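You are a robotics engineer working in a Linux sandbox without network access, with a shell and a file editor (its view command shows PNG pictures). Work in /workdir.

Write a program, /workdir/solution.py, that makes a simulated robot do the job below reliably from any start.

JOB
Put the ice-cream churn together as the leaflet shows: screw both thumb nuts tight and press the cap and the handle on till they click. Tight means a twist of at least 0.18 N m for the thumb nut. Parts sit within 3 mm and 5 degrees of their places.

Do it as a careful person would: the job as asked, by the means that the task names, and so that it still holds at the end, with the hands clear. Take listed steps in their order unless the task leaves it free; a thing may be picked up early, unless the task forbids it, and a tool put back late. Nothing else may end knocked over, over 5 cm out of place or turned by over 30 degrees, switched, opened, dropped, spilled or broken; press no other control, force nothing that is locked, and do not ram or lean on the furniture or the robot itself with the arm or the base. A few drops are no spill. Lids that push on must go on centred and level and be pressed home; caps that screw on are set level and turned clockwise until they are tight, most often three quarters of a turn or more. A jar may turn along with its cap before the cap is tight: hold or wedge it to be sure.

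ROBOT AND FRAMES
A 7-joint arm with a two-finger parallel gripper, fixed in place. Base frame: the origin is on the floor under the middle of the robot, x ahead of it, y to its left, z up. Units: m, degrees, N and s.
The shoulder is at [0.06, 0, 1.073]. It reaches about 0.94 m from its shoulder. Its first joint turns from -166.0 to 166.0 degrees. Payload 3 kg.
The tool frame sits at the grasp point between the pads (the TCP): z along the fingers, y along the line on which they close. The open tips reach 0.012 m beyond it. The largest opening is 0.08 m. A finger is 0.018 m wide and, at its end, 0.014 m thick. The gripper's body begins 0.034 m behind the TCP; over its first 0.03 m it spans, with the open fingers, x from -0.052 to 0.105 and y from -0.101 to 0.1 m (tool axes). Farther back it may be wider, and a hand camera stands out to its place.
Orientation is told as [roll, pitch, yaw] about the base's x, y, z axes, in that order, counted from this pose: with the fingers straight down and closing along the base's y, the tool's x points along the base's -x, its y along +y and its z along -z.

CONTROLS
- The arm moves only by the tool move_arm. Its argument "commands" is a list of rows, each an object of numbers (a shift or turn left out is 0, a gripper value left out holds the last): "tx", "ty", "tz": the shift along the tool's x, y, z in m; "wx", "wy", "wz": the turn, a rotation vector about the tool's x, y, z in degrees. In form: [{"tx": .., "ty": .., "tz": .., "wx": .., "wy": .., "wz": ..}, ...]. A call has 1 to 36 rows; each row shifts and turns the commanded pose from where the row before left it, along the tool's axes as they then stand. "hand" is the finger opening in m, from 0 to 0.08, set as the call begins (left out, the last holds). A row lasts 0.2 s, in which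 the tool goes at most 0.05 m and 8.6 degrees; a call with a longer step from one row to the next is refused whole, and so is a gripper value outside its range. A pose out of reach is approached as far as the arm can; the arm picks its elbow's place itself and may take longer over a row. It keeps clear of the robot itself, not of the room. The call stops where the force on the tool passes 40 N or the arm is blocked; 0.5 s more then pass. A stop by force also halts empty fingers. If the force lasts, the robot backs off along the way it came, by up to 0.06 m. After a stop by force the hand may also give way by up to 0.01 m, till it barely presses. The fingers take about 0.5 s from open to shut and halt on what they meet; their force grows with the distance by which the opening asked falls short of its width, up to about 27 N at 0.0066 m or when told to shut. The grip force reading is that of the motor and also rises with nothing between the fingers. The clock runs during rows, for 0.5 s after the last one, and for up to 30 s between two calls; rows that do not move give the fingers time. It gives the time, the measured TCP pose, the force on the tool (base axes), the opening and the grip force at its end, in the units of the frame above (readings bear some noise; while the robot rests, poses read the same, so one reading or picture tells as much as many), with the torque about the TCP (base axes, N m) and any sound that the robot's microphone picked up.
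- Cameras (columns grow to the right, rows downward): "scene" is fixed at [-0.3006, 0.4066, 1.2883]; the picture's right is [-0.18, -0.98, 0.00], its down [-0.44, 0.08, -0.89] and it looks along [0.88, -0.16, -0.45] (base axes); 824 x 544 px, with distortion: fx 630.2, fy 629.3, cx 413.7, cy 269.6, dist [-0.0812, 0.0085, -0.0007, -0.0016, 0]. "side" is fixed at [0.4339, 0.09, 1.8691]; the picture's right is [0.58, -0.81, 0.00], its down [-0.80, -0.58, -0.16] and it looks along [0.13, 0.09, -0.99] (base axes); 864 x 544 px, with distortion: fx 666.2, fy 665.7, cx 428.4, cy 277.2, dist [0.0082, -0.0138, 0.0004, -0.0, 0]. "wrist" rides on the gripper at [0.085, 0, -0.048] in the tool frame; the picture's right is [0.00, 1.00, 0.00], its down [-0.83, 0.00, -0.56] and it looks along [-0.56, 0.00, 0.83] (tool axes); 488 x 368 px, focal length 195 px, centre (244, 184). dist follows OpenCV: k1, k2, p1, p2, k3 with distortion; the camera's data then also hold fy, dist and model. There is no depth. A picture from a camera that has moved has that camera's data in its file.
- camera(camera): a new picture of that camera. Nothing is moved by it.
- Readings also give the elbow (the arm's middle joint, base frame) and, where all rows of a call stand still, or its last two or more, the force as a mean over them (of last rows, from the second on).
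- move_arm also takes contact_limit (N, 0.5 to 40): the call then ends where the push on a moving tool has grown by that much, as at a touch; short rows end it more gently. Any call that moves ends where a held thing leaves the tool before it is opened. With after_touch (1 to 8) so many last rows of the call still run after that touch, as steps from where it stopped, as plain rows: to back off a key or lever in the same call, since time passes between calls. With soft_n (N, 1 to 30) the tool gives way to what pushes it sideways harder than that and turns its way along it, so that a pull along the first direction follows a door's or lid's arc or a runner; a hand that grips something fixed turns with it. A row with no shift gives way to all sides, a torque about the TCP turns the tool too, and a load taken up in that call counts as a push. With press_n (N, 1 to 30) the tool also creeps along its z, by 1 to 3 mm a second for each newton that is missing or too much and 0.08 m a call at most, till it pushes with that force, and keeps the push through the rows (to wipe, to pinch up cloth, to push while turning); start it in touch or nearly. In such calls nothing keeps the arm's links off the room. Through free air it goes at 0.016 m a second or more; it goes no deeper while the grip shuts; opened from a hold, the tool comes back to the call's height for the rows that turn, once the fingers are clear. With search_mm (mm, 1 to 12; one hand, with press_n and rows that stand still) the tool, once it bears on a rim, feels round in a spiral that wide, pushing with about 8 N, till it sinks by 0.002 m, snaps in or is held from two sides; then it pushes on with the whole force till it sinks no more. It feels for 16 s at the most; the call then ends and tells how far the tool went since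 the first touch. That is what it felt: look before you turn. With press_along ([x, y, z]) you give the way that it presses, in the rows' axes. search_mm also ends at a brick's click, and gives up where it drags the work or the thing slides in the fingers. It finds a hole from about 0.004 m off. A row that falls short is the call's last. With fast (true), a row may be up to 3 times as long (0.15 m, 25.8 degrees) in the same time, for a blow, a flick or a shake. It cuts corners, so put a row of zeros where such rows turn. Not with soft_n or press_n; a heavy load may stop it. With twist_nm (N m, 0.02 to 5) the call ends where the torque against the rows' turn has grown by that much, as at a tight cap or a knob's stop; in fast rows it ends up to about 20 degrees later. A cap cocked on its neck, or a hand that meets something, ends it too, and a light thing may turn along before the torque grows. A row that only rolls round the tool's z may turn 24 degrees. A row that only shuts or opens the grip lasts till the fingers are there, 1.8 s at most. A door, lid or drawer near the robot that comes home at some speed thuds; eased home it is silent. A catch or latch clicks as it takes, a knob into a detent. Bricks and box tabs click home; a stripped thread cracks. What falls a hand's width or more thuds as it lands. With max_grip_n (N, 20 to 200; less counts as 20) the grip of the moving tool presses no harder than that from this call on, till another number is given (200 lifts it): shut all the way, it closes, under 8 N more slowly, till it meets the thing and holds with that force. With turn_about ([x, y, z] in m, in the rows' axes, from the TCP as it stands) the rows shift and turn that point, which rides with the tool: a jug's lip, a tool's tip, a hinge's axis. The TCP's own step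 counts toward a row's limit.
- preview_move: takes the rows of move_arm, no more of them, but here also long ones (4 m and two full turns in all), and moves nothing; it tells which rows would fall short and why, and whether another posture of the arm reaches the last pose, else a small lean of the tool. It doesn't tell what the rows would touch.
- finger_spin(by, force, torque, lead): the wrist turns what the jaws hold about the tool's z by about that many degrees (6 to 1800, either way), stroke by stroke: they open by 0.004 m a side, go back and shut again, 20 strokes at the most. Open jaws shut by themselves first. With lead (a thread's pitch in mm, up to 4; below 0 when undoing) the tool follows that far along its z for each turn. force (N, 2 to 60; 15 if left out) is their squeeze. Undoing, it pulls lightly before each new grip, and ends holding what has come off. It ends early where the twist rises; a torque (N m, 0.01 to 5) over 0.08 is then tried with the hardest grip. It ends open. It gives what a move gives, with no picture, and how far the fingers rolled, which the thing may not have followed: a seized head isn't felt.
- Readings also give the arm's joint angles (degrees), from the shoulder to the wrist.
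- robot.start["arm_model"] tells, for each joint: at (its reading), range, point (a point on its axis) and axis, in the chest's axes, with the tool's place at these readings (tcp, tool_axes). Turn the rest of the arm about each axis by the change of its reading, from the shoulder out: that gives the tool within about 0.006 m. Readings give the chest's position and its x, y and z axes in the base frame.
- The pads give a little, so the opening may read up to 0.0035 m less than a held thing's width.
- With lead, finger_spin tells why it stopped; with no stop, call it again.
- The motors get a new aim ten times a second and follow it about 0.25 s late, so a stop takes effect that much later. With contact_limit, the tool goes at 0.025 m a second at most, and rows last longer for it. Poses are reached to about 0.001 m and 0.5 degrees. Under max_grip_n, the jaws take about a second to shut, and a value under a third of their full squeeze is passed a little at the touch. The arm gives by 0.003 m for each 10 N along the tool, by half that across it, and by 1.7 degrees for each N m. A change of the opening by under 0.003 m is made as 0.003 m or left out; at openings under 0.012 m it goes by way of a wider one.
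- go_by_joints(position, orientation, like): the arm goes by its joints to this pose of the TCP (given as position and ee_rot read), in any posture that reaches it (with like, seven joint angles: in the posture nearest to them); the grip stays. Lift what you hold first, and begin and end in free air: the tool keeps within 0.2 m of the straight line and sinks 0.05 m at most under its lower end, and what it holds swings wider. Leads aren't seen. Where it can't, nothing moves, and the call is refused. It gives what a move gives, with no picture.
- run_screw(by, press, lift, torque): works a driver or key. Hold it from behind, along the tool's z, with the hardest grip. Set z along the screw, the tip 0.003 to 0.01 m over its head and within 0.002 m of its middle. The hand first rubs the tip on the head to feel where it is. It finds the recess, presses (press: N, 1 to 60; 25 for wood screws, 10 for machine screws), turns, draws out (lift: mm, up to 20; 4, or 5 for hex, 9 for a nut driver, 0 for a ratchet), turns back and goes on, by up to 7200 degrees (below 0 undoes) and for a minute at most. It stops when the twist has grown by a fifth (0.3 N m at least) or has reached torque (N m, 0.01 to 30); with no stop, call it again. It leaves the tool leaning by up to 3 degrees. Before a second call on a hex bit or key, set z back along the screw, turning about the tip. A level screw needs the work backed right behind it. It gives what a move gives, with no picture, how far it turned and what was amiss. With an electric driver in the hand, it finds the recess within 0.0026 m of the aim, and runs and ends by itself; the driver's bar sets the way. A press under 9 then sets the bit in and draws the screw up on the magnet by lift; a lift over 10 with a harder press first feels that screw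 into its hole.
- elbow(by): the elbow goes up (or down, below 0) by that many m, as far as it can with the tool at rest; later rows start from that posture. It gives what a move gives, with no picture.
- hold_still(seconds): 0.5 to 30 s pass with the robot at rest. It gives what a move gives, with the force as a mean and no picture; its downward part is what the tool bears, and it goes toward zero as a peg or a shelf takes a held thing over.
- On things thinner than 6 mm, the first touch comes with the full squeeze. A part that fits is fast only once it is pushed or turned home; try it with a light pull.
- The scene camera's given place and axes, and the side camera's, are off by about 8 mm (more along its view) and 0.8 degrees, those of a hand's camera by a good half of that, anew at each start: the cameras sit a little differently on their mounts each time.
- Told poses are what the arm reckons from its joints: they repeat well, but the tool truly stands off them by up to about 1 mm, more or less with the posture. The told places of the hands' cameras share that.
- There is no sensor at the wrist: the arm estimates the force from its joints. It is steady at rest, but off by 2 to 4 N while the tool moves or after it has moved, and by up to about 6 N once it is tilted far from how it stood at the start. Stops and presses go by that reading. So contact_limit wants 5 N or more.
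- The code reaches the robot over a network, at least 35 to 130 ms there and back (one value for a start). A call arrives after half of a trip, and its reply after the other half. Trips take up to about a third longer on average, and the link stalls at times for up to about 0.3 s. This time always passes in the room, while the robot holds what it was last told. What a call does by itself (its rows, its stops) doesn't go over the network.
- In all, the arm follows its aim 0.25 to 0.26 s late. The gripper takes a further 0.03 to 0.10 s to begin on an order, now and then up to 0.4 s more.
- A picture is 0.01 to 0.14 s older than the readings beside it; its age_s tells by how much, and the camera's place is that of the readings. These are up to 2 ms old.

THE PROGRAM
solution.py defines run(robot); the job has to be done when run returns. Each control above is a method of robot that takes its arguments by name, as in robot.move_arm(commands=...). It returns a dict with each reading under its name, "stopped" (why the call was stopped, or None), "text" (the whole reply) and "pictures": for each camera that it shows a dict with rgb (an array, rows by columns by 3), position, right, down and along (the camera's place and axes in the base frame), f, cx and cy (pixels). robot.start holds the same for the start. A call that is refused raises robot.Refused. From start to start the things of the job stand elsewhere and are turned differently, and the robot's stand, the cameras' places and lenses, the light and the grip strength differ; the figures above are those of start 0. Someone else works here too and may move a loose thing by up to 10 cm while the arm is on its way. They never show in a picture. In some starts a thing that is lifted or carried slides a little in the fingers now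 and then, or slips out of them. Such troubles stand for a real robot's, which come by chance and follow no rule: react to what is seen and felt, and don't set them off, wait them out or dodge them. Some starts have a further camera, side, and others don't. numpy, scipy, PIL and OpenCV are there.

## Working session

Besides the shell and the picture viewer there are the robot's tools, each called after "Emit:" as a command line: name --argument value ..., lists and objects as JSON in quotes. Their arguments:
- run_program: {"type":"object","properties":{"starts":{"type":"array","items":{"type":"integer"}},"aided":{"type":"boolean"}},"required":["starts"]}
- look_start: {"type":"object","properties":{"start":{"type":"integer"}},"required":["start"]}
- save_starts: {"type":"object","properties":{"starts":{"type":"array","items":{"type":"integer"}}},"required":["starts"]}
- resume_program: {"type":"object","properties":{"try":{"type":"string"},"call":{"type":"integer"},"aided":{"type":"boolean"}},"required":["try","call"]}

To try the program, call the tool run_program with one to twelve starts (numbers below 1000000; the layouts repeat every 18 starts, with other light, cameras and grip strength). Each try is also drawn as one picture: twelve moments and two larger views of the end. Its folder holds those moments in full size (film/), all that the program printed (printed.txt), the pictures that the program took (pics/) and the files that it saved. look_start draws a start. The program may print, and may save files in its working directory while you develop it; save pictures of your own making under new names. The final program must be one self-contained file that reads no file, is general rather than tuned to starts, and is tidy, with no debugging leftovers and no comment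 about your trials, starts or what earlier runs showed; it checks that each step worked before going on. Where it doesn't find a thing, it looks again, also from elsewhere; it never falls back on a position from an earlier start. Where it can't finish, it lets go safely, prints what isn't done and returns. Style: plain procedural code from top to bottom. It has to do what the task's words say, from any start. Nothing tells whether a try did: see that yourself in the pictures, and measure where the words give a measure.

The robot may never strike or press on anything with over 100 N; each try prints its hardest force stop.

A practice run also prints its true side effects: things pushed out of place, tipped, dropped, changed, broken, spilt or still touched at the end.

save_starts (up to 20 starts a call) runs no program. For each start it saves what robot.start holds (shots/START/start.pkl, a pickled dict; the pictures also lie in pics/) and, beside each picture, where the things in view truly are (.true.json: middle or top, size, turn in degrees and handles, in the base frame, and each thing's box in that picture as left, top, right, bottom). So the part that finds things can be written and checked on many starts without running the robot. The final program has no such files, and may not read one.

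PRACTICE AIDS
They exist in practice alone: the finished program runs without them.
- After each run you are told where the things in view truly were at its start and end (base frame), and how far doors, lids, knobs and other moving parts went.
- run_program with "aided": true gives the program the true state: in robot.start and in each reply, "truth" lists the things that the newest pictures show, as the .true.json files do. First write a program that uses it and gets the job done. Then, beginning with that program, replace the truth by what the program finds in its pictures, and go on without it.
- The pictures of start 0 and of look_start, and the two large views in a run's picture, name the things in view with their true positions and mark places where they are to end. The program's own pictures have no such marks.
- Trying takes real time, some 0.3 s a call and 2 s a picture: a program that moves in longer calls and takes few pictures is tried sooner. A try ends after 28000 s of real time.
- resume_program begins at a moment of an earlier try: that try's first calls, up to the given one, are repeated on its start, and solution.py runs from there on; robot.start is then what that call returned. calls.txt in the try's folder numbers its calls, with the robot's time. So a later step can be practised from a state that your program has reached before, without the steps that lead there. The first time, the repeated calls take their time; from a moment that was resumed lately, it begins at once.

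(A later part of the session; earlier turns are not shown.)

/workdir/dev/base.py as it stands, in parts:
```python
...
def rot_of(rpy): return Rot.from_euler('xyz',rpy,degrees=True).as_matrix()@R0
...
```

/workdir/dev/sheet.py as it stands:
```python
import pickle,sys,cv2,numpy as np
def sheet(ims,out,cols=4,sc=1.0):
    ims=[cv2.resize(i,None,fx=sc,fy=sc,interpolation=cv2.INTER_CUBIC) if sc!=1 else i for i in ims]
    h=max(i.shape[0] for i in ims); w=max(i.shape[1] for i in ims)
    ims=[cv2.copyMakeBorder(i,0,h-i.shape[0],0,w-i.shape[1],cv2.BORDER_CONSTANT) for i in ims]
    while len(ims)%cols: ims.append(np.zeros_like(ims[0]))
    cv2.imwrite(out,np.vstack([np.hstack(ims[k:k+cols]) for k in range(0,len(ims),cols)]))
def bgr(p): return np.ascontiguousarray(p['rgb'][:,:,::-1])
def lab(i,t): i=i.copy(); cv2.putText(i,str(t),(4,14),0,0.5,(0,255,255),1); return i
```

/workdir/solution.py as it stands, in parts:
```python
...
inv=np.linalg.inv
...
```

Emit:
run_program --starts '[4]' --aided true

```text
start 4: the program ran to its end; ended at 68 s after 53 calls; force stops 24, the hardest at 43 N; side effects: none; picture: runs/005_start4/film.png
truly, at the start (base frame, m): churn tub middle [0.478, 0.341, 0.829], turned -51.0 degrees; churn can middle [0.215, 0.418, 0.806], turned 109.0 degrees; churn dasher middle [0.224, 0.587, 0.843], turned -40.0 degrees; can lid middle [0.043, 0.519, 0.761], turned 49.0 degrees; churn bridge middle [0.689, 0.192, 0.756], turned -60.0 degrees; white bush middle [0.672, 0.071, 0.76], turned -45.0 degrees; red crank middle [0.272, 0.274, 0.755], turned 135.0 degrees; thumb nut middle [0.462, 0.144, 0.75], turned 83.0 degrees; thumb nut middle [0.4, 0.051, 0.748], turned -72.0 degrees; shaft cap middle [0.516,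 -0.069, 0.75], turned -55.0 degrees; crank handle middle [0.47, 0.007, 0.752], turned -169.0 degrees; dasher board middle [0.21, 0.501, 0.752], turned -40.0 degrees
truly, at the end (base frame, m): churn tub middle [0.478, 0.341, 0.829], turned -51.0 degrees; churn can middle [0.215, 0.418, 0.806], turned 109.0 degrees; churn dasher middle [0.224, 0.587, 0.843], turned -40.0 degrees; can lid middle [0.043, 0.519, 0.761], turned 49.0 degrees; churn bridge middle [0.689, 0.192, 0.756], turned -60.0 degrees; white bush middle [0.672, 0.071, 0.76], turned -45.0 degrees; red crank middle [0.272, 0.274, 0.755], turned 135.0 degrees; thumb nut middle [0.462, 0.144, 0.75], turned 83.0 degrees; thumb nut middle [0.4, 0.051, 0.748], turned -72.0 degrees; shaft cap middle [0.516, -0.069, 0.75], turned -55.0 degrees; crank handle middle [0.47, 0.007, 0.752], turned -169.0 degrees; dasher board middle [0.21, 0.501, 0.752], turned -40.0 degrees
on the tool changed by as much as was asked; the commanded pose now lies on the row's line, as far along as the tool got
tilt 0 z 0.1061 [-19.6, -11.1, 117.6] [-0.1, 0.1, 0.2] [0.13, -0.01, -0.25]
STOP stopped in row 4: the force on the tool passed its limit at 42 N (the readings are from after the stop); the commanded pose is now the measured one
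ik [ -12.   37.    6.  111.   15.    3. -203.]
  got [-13.2, 36.6, 6.4, 111.2, 11.7, 2.6, -200.6] None [-0.0003 -0.0006  0.0002] dt 1.7999999999999972
STOP stopped in row 7: the force on the tool passed its limit at 40 N (the readings are from after the stop); the commanded pose is now the measured one
tilt 30 z 0.0156 [-0.3, 29.9, 179.9] [-0.6, 0.5, 1.2] [0.15, 0.09, -0.08]
ik [ -21.   39.   12.  115.   -6.  -13. -188.]
  got [-21.1, 39.4, 12.3, 114.8, -5.4, -12.8, -188.5] None [0.0001 0.0006 0.    ] dt 1.1000000000000014
STOP stopped in row 7: the force on the tool passed its limit at 40 N (the readings are from after the stop); the commanded pose is now the measured one
tilt 40 z 0.0154 [0.1, 39.9, 180.0] [-0.5, 0.8, 0.0] [0.2, -0.05, -0.09]
ik [ -19.   41.    8.  115.  -16.  -20. -178.]
  got [-21.0, 41.0, 10.8, 115.2, -12.0, -19.6, -182.6] None [0.0005 0.0003 0.0003] dt 0.8999999999999986
STOP stopped in row 7: the force on the tool changed by as much as was asked; the commanded pose now lies on the row's line, as far along as the tool got
tilt 45 z 0.015 [0.0, 45.2, 180.0] [-0.4, -0.5, 0.4] [0.35, -0.09, 0.01]
ik [ -17.   43.    5.  115.  -18.  -28. -175.]
  got [-17.9, 42.7, 6.1, 115.3, -16.4, -27.4, -177.2] None [-0.0001 -0.0003 -0.0005] dt 0.9000000000000057
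STOP stopped in row 7: the force on the tool changed by as much as was asked; the commanded pose now lies on the row's line, as far along as the tool got
tilt 50 z 0.0147 [0.0, 49.9, 179.9] [-0.3, 0.9, 1.1] [0.08, 0.01, -0.08]
ik None
ik None
ik None
ik None
ik [ -8.  30.  -0.  78.  -0.  72. -53.]
  got [-19.3, 40.3, 10.2, 107.9, -6.2, -5.9, -157.8] the force on the tool passed its limit at 40 N (the readings are from after the stop); the commanded pose is now the measured one [ 0.0293 -0.0133 -0.1835] dt 1.8999999999999986
[-0.8206  0.7097  1.3083] [ 0.8797 -0.3122 -0.3586]
ik [ 72. -18.  -0. 137.  -0.  61.  -8.]
  got [68.8, -18.4, 2.6, 137.0, 0.9, 61.4, -9.1] None [-0.0002  0.0003  0.0003] dt 4.199999999999996
ik [ 72. -18.  -0. 137.  -0.  61.  82.]
  got [67.7, -18.4, 3.6, 137.0, 1.2, 61.4, 80.5] None [0.0005 0.     0.0002] dt 2.9000000000000057
```

```bash
cd /workdir; head -42 runs/005_start4/printed.txt | cut -c1-170; python3 -c "
import sys; sys.path.insert(0,'dev')
from sheet import *
import glob
fs=sorted(glob.glob('runs/005_start4/pics/*scene.png'))[1:]+sorted(glob.glob('runs/005_start4/film/*.png'))[2:8:2]
print(fs)
sheet([cv2.imread(f) for f in fs],'v/t.png',3,0.8)"
```

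```text
[[-9.9999996e-01  4.0000000e-04 -9.9820000e-05  3.2056628e-01]
 [ 4.0000000e-04  9.9999996e-01  9.0002000e-04  3.3143588e-01]
 [ 1.0000000e-04  9.0000000e-04 -1.0000000e+00  1.1113000e+00]
 [ 0.0000000e+00  0.0000000e+00  0.0000000e+00  1.0000000e+00]]
ik [ -8.  30.  -0.  78.  -0.  72. -53.]
  got [-7.1, 29.2, -0.3, 78.7, 0.0, 72.5, -51.9] the force on the tool passed its limit at 40 N (the readings are from after the stop); the commanded pose is now the meas
ik [ -8.  38.  -0.  88.  -0.  55. -53.]
  got [-7.1, 29.2, -0.2, 78.8, 0.1, 72.2, -51.9] the force on the tool passed its limit at 40 N (the readings are from after the stop); the commanded pose is now the meas
ik [ -8.  42.  -0.  88.  -0.  50. -53.]
  got [-6.6, 30.0, -0.3, 81.0, -0.4, 67.9, -50.9] the force on the tool passed its limit at 40 N (the readings are from after the stop); the commanded pose is now the mea
STOP stopped in row 2: the force on the tool passed its limit at 40 N (the readings are from after the stop); the commanded pose is now the measured one
STOP stopped in row 2: the force on the tool passed its limit at 40 N (the readings are from after the stop); the commanded pose is now the measured one
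tilt 0 z 0.2927 [-1.7, -0.4, 44.2] [-3.6, 1.2, 2.2] [-0.03, -0.39, -0.11]
STOP stopped in row 3: the force on the tool passed its limit at 40 N (the readings are from after the stop); the commanded pose is now the measured one
ik [-10.  39.   0.  96.  20.  38. -70.]
  got [-8.0, 36.6, -0.1, 93.9, 13.6, 43.4, -63.9] the force on the tool passed its limit at 43 N (the readings are from after the stop); the commanded pose is now the mea
STOP stopped in row 3: the force on the tool passed its limit at 40 N (the readings are from after the stop); the commanded pose is now the measured one
STOP stopped in row 1: the force on the tool changed by as much as was asked; the commanded pose now lies on the row's line, as far along as the tool got
tilt -15 z 0.1319 [-1.0, -12.5, 46.4] [-2.9, 1.6, 2.1] [-0.2, -0.13, -0.12]
STOP stopped in row 1: the force on the tool passed its limit at 40 N (the readings are from after the stop); the commanded pose is now the measured one
ik [-10.  38.   0.  98.  29.  35. -77.]
  got [-9.7, 37.8, 1.3, 97.8, 20.4, 35.6, -71.0] the force on the tool passed its limit at 40 N (the readings are from after the stop); the commanded pose is now the meas
STOP stopped in row 2: the force on the tool passed its limit at 40 N (the readings are from after the stop); the commanded pose is now the measured one
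STOP stopped in row 1: the force on the tool changed by as much as was asked; the commanded pose now lies on the row's line, as far along as the tool got
tilt -20 z 0.1233 [-1.3, -16.7, 46.6] [-3.3, 1.8, 2.3] [-0.11, -0.11, -0.33]
ik [-11.  38.   1.  99.  38.  34. -86.]
  got [-10.6, 37.5, 1.7, 100.5, 35.7, 31.6, -85.2] None [-0.0008  0.0098  0.0011] dt 1.0
STOP stopped in row 2: the force on the tool passed its limit at 40 N (the readings are from after the stop); the commanded pose is now the measured one
STOP stopped in row 1: the force on the tool changed by as much as was asked; the commanded pose now lies on the row's line, as far along as the tool got
tilt -25 z 0.1206 [-3.4, -24.3, 47.4] [-0.5, 2.2, 1.1] [-0.11, -0.05, -0.25]
ik [-11.  38.   1. 100.  47.  34. -94.]
  got [-11.4, 37.2, 2.3, 101.4, 46.1, 30.4, -94.6] None [-0.0005  0.0095  0.0023] dt 1.0
STOP stopped in row 2: the force on the tool passed its limit at 40 N (the readings are from after the stop); the commanded pose is now the measured one
STOP stopped in row 1: the force on the tool passed its limit at 40 N (the readings are from after the stop); the commanded pose is now the measured one
tilt -30 z 0.1203 [-4.1, -29.4, 47.6] [0.5, 0.7, 0.6] [0.15, 0.07, -0.16]
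ik [ -13.   38.    1.  100.   65.   36. -110.]
  got [-11.5, 36.9, 2.1, 101.9, 52.7, 30.9, -100.4] the force on the tool passed its limit at 40 N (the readings are from after the stop); the commanded pose is now the m
STOP stopped in row 2: the force on the tool passed its limit at 40 N (the readings are from after the stop); the commanded pose is now the measured one
STOP stopped in row 2: the force on the tool passed its limit at 40 N (the readings are from after the stop); the commanded pose is now the measured one
tilt -40 z 0.1151 [-3.1, -33.1, 47.4] [-0.1, 0.3, 0.5] [0.07, 0.0, -0.02]
ik [  -8.   38.   -0.   88.   -0.   55. -188.]
  got [-17.9, 37.8, 8.1, 102.4, 60.5, 31.4, -114.3] the force on the tool passed its limit at 40 N (the readings are from after the stop); the commanded pose is now the m
['runs/005_start4/pics/062_scene.png', 'runs/005_start4/pics/064_scene.png', 'runs/005_start4/film/02_16s.png', 'runs/005_start4/film/04_27s.png', 'runs/005_start4/film/06_45s.png']
```

View /workdir/v/t.png

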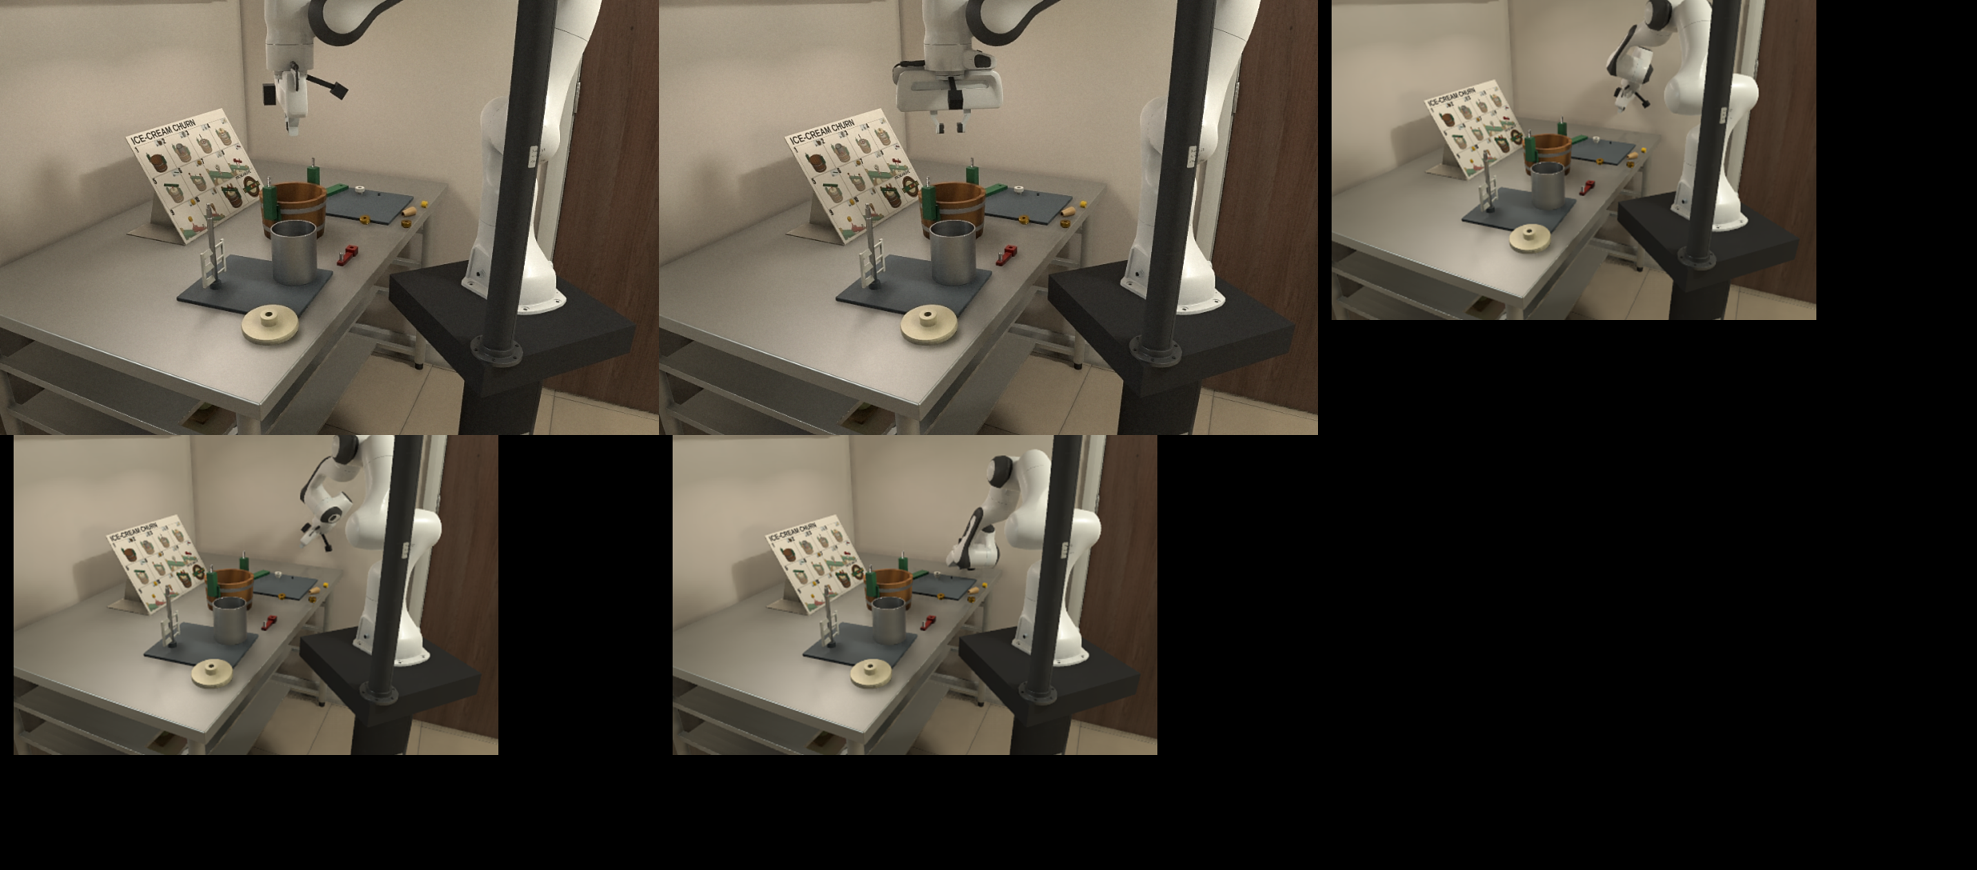

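```bash
cd /workdir; cat > dev/ortho.py <<'E'
import sys; sys.path.insert(0,'dev')
from sheet import *; import json
ims=[]
for i in range(18):
    s=pickle.load(open(f'shots/{i}/start.pkl','rb')); p=s['pictures']['side']
    U,Vv=np.meshgrid(np.arange(-0.8,1.0,0.004),np.arange(1.25,-0.05,-0.004))
    c=np.sqrt(.5); X=np.stack([c*U+c*Vv,-c*U+c*Vv,0*U+0.74],-1)
    C=(X-p['position'])@np.array([p['right'],p['down'],p['along']]).T
    uv,_=cv2.projectPoints(C.reshape(-1,1,3),np.zeros(3),np.zeros(3),np.array([[p['f'],0,p['cx']],[0,p['fy'],p['cy']],[0,0,1]]),np.array(p['dist']))
    uv=uv.reshape(*U.shape,2).astype(np.float32)
    im=cv2.remap(bgr(p),uv[...,0],uv[...,1],cv2.INTER_LINEAR)
    for u in np.arange(-0.8,1,0.2):
        for v in np.arange(0,1.25,0.2): cv2.circle(im,(int((u+0.8)/0.004),int((1.25-v)/0.004)),2 if abs(u)+abs(v)>0.01 else 5,(255,0,255) if abs(u)>0.01 else (0,255,0),-1)
    ims.append(lab(im,i))
sheet(ims[:16],'v/t.png',4)
E
python3 dev/ortho.py
```

```text
(no output)
```

View /workdir/v/t.png

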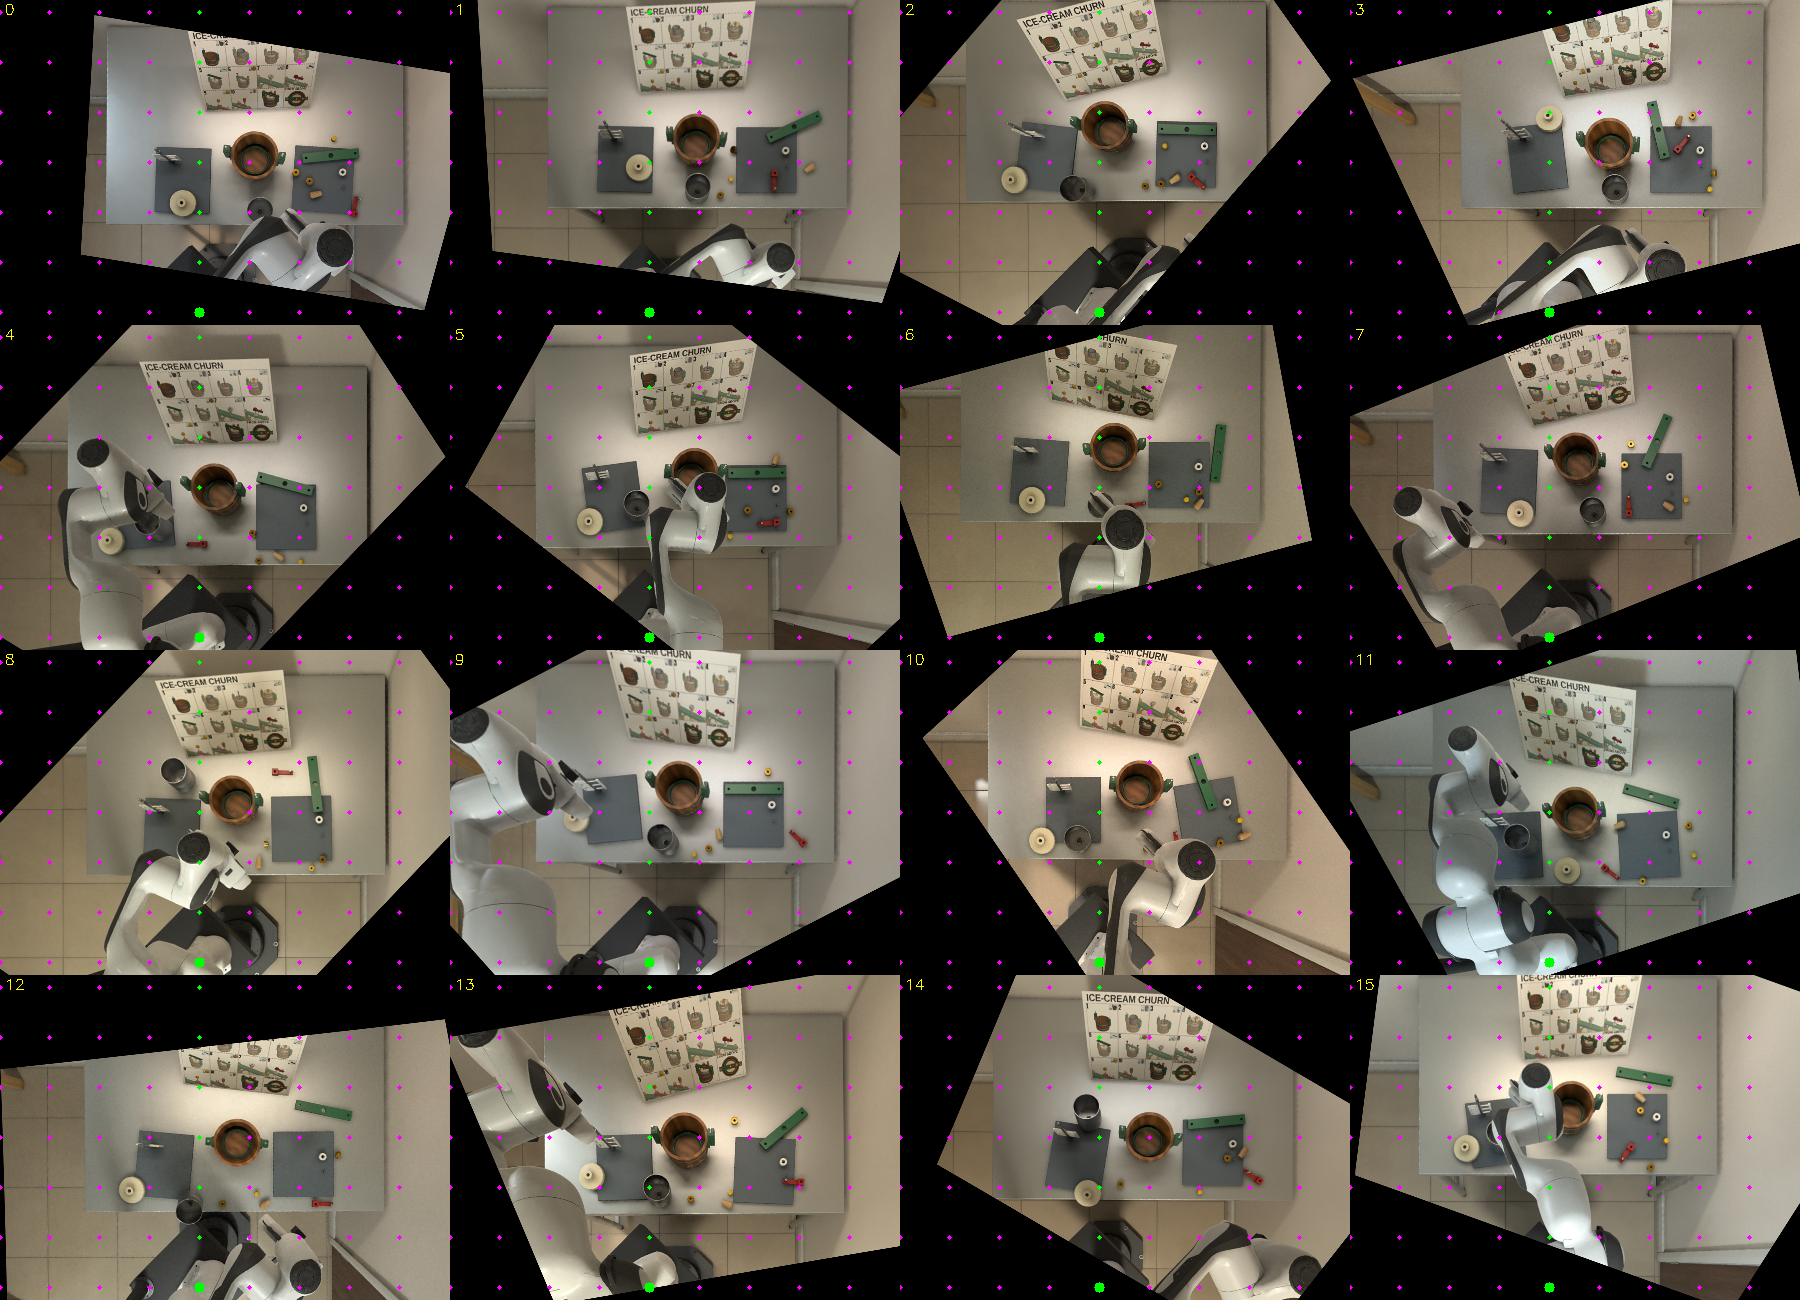

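```bash
cd /workdir
cat > dev/h.py <<'E'
import sys; sys.path.insert(0,'dev')
from sheet import *; from base import *; import json
ims=[]
for f,yaw,ax in(('062',80,0),('064',-10,1)):
    p=json.load(open(f'runs/005_start4/pics/{f}_scene.json')); im=cv2.imread(f'runs/005_start4/pics/{f}_scene.png')
    R=rot_of([0,0,yaw]); A,Z=np.meshgrid(np.arange(-0.14,0.14,0.0004),np.arange(-0.24,0.03,0.0004))
    X=np.array([0.2,0.42,1.08])+A[...,None]*R[:,ax]+Z[...,None]*R[:,2]
    C=(X-p['position'])@np.array([p['right'],p['down'],p['along']]).T
    uv,_=cv2.projectPoints(C.reshape(-1,1,3),np.zeros(3),np.zeros(3),np.array([[p['f'],0,p['cx']],[0,p['fy'],p['cy']],[0,0,1]]),np.array(p['dist']))
    uv=uv.reshape(*A.shape,2).astype(np.float32)
    im=cv2.remap(im,uv[...,0],uv[...,1],cv2.INTER_CUBIC)
    for u in np.arange(-0.14,.14,0.02):
        for v in np.arange(-.24,.03,0.02): cv2.circle(im,(int((u+0.14)/0.0004),int((v+.24)/0.0004)),2 if abs(u)+abs(v)>0.001 else 4,(255,0,255),-1)
    ims.append(im)
sheet(ims,'v/t.png',2)
E
python3 dev/h.py
```

```text
(no output)
```

View /workdir/v/t.png

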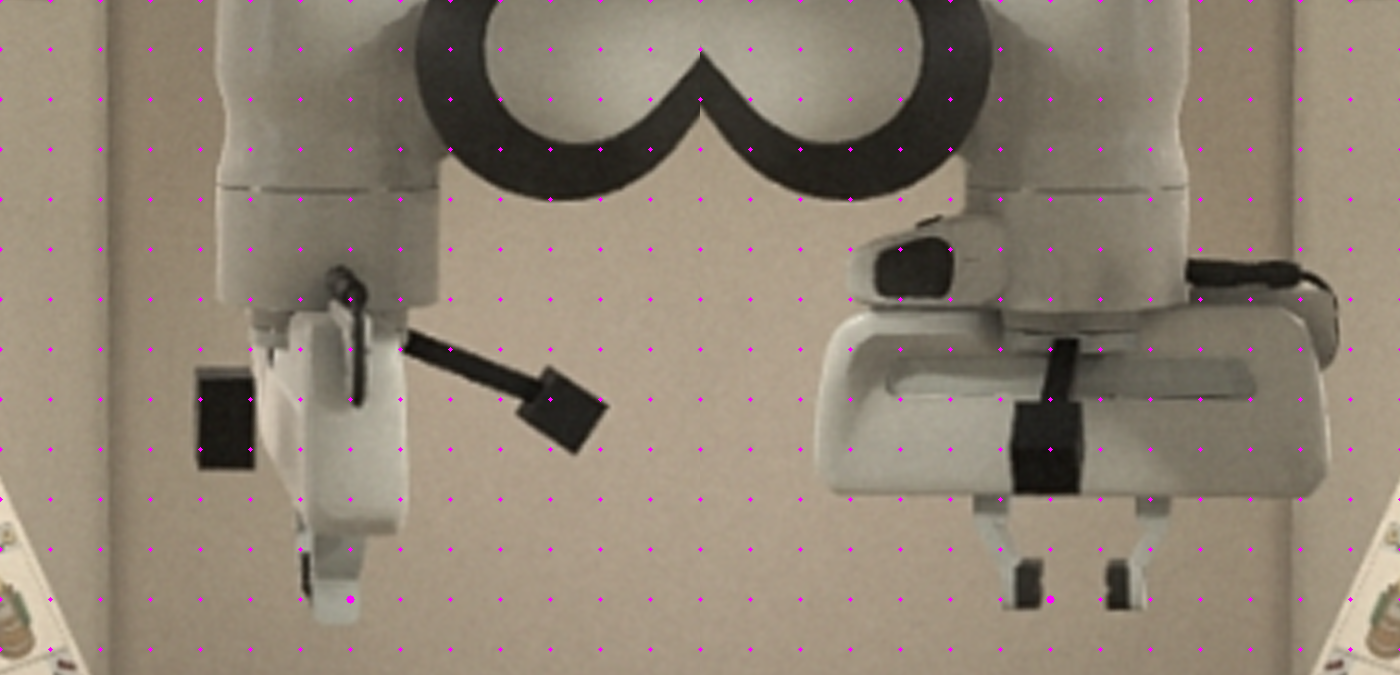

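```bash
cd /workdir
mkdir -p src; cat > src/a_geom.py <<'E'
"""Assemble the ice-cream churn in the leaflet's order.

Every part is measured by fitting its shape to the edges in the hand camera's pictures.
A part that lies on its side is stood up first. Each step is checked before the next one.
Poses are 4 x 4 matrices in the base frame; a part's origin is the middle of its underside.
"""
import cv2
import numpy as np
from numpy.linalg import inv, norm
from scipy.optimize import least_squares
from scipy.spatial.transform import Rotation

MM = 0.001
X, Y, UP = np.eye(3)
FINGERS_DOWN = np.diag([-1.0, 1.0, -1.0])


class Trouble(Exception):
    """A step did not go as planned."""


# ---------------------------------------------------------------- geometry

def unit(v):
    v = np.asarray(v, float)
    return v / np.maximum(norm(v, axis=-1, keepdims=True), 1e-12)


def turn(rotvec):
    return Rotation.from_rotvec(rotvec).as_matrix()


def about(axis, degrees):
    return turn(unit(axis) * np.radians(degrees))


def pose(R=np.eye(3), p=(0, 0, 0)):
    T = np.eye(4)
    T[:3, :3], T[:3, 3] = R, p
    return T


def shifted(T, step):
    return pose(T[:3, :3], T[:3, 3] + step)


def apply(T, points):
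    return np.asarray(points) @ T[:3, :3].T + T[:3, 3]


def angle(a, b):
    return float(np.degrees(np.arccos(np.clip(unit(a) @ unit(b), -1, 1))))


def heading(v):
    return float(np.degrees(np.arctan2(v[1], v[0])))


def wrap(degrees, period=360):
    return (degrees + period / 2) % period - period / 2


def swing(a, b):
    """The shortest turn that takes direction a to direction b."""
    axis = np.cross(a, b)
    if norm(axis) < 1e-9:
        axis = np.cross(a, [0.6, 0.8, 0.01])
    return about(axis, angle(a, b))


def hand_axes(yaw, lean=0.0):
    """Tool axes with the camera looking toward yaw; a positive lean lifts the camera."""
    return about(UP, yaw) @ about(Y, lean) @ FINGERS_DOWN

E
cat > src/d_arm.py <<'E'

# ---------------------------------------------------------------- the arm

ARM = {}
NOW = {}


def note(reply):
    R = Rotation.from_euler("xyz", reply["ee_rot"], degrees=True).as_matrix() @ FINGERS_DOWN
    NOW.update(tool=pose(R, reply["position"]), joints=np.array(reply["joint angles"]),
               width=reply["gripper_width"], reply=reply)
    return reply


def learn_arm(start):
    model = start["arm_model"]
    chest = pose(np.array(start["chest axes"]).T, start["chest position"])
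    ARM.update(at=np.array(model["at"]), range=np.array(model["range"]),
               point=apply(chest, model["point"]), axis=unit(model["axis"]) @ chest[:3, :3].T,
               tool=chest @ pose(np.array(model["tool_axes"]).T, model["tcp"]))
    note(start)


def forward(joints):
    """The tool's pose, and a point and the axis of each joint."""
    T, points, axes = np.eye(4), [], []
    turns = turn(ARM["axis"] * np.radians(joints - ARM["at"])[:, None])
    for p, a, R in zip(ARM["point"], ARM["axis"], turns):
        points.append(apply(T, p))
        axes.append(T[:3, :3] @ a)
        T = T @ pose(R, p - R @ p)
    return T @ ARM["tool"], np.array(points), np.array(axes)


def solve(T, joints, settle=0.0):
    """Joint angles near the given ones that reach T, or None; settle draws the elbow upward."""
    q = np.array(joints, float)
    low, high = ARM["range"].T
    for i in range(50):
        F, points, axes = forward(q)
        spin = Rotation.from_matrix(T[:3, :3] @ F[:3, :3].T).as_rotvec()
        error = np.r_[T[:3, 3] - F[:3, 3], 0.3 * spin]
        J = np.c_[np.cross(axes, F[:3, 3] - points), 0.3 * axes].T
        back = J.T @ inv(J @ J.T + 1e-4 * np.eye(6))
        pull = -np.radians(q) * [0, 0, settle, 0, 0, 0, 0] * (i < 20)
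        step = np.degrees(back @ error + pull - back @ J @ pull)
        q = np.clip(q + step * min(1, 20 / max(abs(step).max(), 1e-9)), low + 6, high - 6)
        if abs(step).max() < 0.05:
            break
    return q if norm(error) < 1 * MM else None


def bearing(point):
    return heading(point - ARM["point"][0])


def posture(T):
    """An elbow-up posture for the tool pose T, or None."""
    base = bearing(T[:3, 3])
    middle = ARM["range"][6].mean()
    roll = middle + wrap(base - (heading(T[:3, 1]) - 90) - middle)
    return solve(T, [base, 20, 0, 110, 0, 50, roll], settle=0.5)


def rows_to(T, step=0.04, degrees=8.0):
    """Rows for a straight way from the tool's pose to T."""
    R, shift = NOW["tool"][:3, :3], T[:3, 3] - NOW["tool"][:3, 3]
    spin = Rotation.from_matrix(R.T @ T[:3, :3]).as_rotvec()
    n = int(max(1, np.ceil(norm(shift) / step), np.ceil(np.degrees(norm(spin)) / degrees)))
    rows = []
    for i in range(n):
        values = np.r_[(R @ turn(spin * i / n)).T @ shift, np.degrees(spin)] / n
        rows.append(dict(zip(("tx", "ty", "tz", "wx", "wy", "wz"), map(float, values))))
    return rows


def move(robot, T, step=0.04, degrees=8.0, **options):
    """Go straight to T; tells whether the way was free."""
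    rows = rows_to(T, step, degrees)
    for i in range(0, len(rows), 36):
        if note(robot.move_arm(commands=rows[i:i + 36], **options))["stopped"]:
            return False
    return True


def by_joints(robot, T, joints):
    rpy = Rotation.from_matrix(T[:3, :3] @ FINGERS_DOWN).as_euler("xyz", degrees=True)
    try:
        reply = robot.go_by_joints(position=T[:3, 3].tolist(), orientation=rpy.tolist(),
                                   like=joints.tolist())
    except robot.Refused:
        return False
    return not note(reply)["stopped"]

E
cat > dev/e4.py <<'E'
import pickle
PICS=[]
def snap(robot,tag):
    note(robot.hold_still(seconds=0.5))
    r=robot.camera(camera='wrist'); p=r['pictures']['wrist']
    PICS.append(dict(tag=tag,pic=p,pos=NOW['tool'][:3,3].copy(),R=NOW['tool'][:3,:3].copy(),truth=r.get('truth'),width=NOW['width'],q=NOW['joints']))
def jgo(robot,p,R,tag):
    T=pose(R,p); q=posture(T)
    if q is None: print('no ik',tag); return
    if not by_joints(robot,T,q): print('failed',tag,NOW['reply']['stopped'])
    snap(robot,tag)
def run(robot):
    learn_arm(robot.start)
    c=robot.start['pictures']['scene']; aim=c['position']+c['along']*(0.75-c['position'][2])/c['along'][2]
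    az=bearing(aim); print('az',az)
    move(robot,pose(NOW['tool'][:3,:3],[*NOW['tool'][:2,3],1.15]))
    jgo(robot,[0.06+0.4*np.cos(np.radians(az)),0.4*np.sin(np.radians(az)),1.15],hand_axes(az),'first')
    t=[t for t in PICS[0]['truth']+robot.start['truth'] if t['name']=='churn tub'][0]
    h=t['yaw']+90; B=pose(about(UP,t['yaw']),t['centre'][:2]+[0.74])
    for (u,v,z,yaw,lean) in ((0,-.02,.29,-90,0),(0,-.02,.29,-45,0),(0,-.02,.29,0,0),(0,-.02,.29,45,0),(0,-.02,.29,90,0),(0,-.02,.29,160,0),(-.07,0,.27,60,25),(.07,0,.27,-60,25),(-.09,-.06,.27,-55,-22),(.09,-.06,.27,55,-22)):
        jgo(robot,apply(B,[u,v,z]),hand_axes(h+yaw,lean),'cal')
    for (u,v,z,yaw,lean) in ((.3,-.12,.31,0,5),(.24,-.02,.31,-90,5),(0,-.12,.33,0,10),(-.3,-.12,.31,0,5),(-.24,-.02,.31,90,5)):
        jgo(robot,apply(B,[u,v,z]),hand_axes(h+yaw,lean),'survey')
    pickle.dump(dict(pics=PICS,start={k:v for k,v in robot.start.items() if k!='pictures'}),open('pics.pkl','wb'))
    T=NOW['tool'].copy()
    if STEPTEST:
      for d in ([.0003,0,0],[.0003,0,0],[-.0003,0,0],[0,.0002,0],[0,.0005,0],[0,0,-.0005],[0,0,-0.05],[0,0,0],[0.03,0,0],[0,0,0]):
        T=shifted(T,d); move(robot,T); e=NOW['tool'][:3,3]-T[:3,3]; f=NOW['reply']['wrist_force']; note(robot.hold_still(seconds=0.5)); print(d,np.round(e*1000,2),np.round((NOW['tool'][:3,3]-T[:3,3])*1000,2),NOW['reply']['ee_rot'],f,NOW['reply']['wrist_force'])
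STEPTEST=1
E
cat src/a_geom.py src/d_arm.py dev/e4.py > solution.py
```

```text
(no output)
```

Emit:
run_program --starts '[4]' --aided true

```text
start 4: the program ran to its end; ended at 77 s after 69 calls; force stops 0; side effects: none; picture: runs/006_start4/film.png
truly, at the start (base frame, m): churn tub middle [0.478, 0.341, 0.829], turned -51.0 degrees; churn can middle [0.215, 0.418, 0.806], turned 109.0 degrees; churn dasher middle [0.224, 0.587, 0.843], turned -40.0 degrees; can lid middle [0.043, 0.519, 0.761], turned 49.0 degrees; churn bridge middle [0.689, 0.192, 0.756], turned -60.0 degrees; white bush middle [0.672, 0.071, 0.76], turned -45.0 degrees; red crank middle [0.272, 0.274, 0.755], turned 135.0 degrees; thumb nut middle [0.462, 0.144, 0.75], turned 83.0 degrees; thumb nut middle [0.4, 0.051, 0.748], turned -72.0 degrees; shaft cap middle [0.516, -0.069, 0.75], turned -55.0 degrees; crank handle middle [0.47, 0.007, 0.752], turned -169.0 degrees; dasher board middle [0.21, 0.501, 0.752], turned -40.0 degrees
truly, at the end (base frame, m): churn tub middle [0.478, 0.341, 0.829], turned -51.0 degrees; churn can middle [0.215, 0.418, 0.806], turned 109.0 degrees; churn dasher middle [0.224, 0.587, 0.843], turned -40.0 degrees; can lid middle [0.043, 0.519, 0.761], turned 49.0 degrees; churn bridge middle [0.689, 0.192, 0.756], turned -60.0 degrees; white bush middle [0.672, 0.071, 0.76], turned -45.0 degrees; red crank middle [0.272, 0.274, 0.755], turned 135.0 degrees; thumb nut middle [0.462, 0.144, 0.75], turned 83.0 degrees; thumb nut middle [0.4, 0.051, 0.748], turned -72.0 degrees; shaft cap middle [0.516, -0.069, 0.75], turned -55.0 degrees; crank handle middle [0.47, 0.007, 0.752], turned -169.0 degrees; dasher board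 middle [0.21, 0.501, 0.752], turned -40.0 degrees; leaflet middle [0.7, 0.547, 0.873], turned -43.0 degrees
az 24.56384187919401
[0.0003, 0, 0] [-0.3  0.   0. ] [-0.3  0.   0. ] [0.1, 4.9, 128.9] [-0.1, 0.6, 0.4] [-0.1, 0.7, 0.3]
[0.0003, 0, 0] [-0.6  0.   0. ] [-0.6  0.   0. ] [0.1, 4.9, 128.9] [-0.2, 0.7, 0.4] [-0.1, 0.6, 0.3]
[-0.0003, 0, 0] [ 1.   0.6 -0.2] [0.9 0.6 0. ] [0.1, 4.9, 128.9] [-0.5, 0.4, 0.2] [-0.5, 0.3, 0.3]
[0, 0.0002, 0] [-0.3 -0.1  0. ] [-0.2 -0.1 -0.1] [0.1, 4.9, 128.9] [-0.8, 0.1, 0.4] [-0.7, 0.1, 0.4]
[0, 0.0005, 0] [-0.2 -0.6 -0.1] [-0.2 -0.6 -0.1] [0.1, 4.9, 128.9] [-0.8, 0.0, 0.4] [-0.8, 0.1, 0.4]
[0, 0, -0.0005] [0.  0.1 0.4] [0.  0.1 0.5] [0.1, 4.9, 128.9] [-0.9, 0.3, 0.6] [-0.9, 0.2, 0.5]
[0, 0, -0.05] [ 0.2  0.3 -0.6] [-0.2  0.5 -0.6] [0.1, 4.9, 128.9] [0.0, -1.2, 0.1] [0.1, -1.2, -0.6]
[0, 0, 0] [ 0.3 -0.6 -0.1] [ 0.1 -0.3 -0.2] [0.1, 4.9, 128.9] [0.0, -0.4, -0.7] [0.1, -0.6, -0.5]
[0.03, 0, 0] [ 0.8  0.4 -0.2] [ 0.1 -0.5  0.5] [0.0, 4.9, 129.0] [-1.6, -0.9, -1.4] [-1.2, -0.8, -0.8]
[0, 0, 0] [ 0.5  0.5 -0.7] [ 0.5  0.5 -0.5] [0.0, 4.9, 129.0] [-1.4, -1.1, -0.8] [-1.5, -1.2, -0.7]
```

```bash
cd /workdir; sed -i 's/^STEPTEST=1/STEPTEST=0/' dev/e4.py; cat src/a_geom.py src/d_arm.py dev/e4.py > solution.py
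```

```text
(no output)
```

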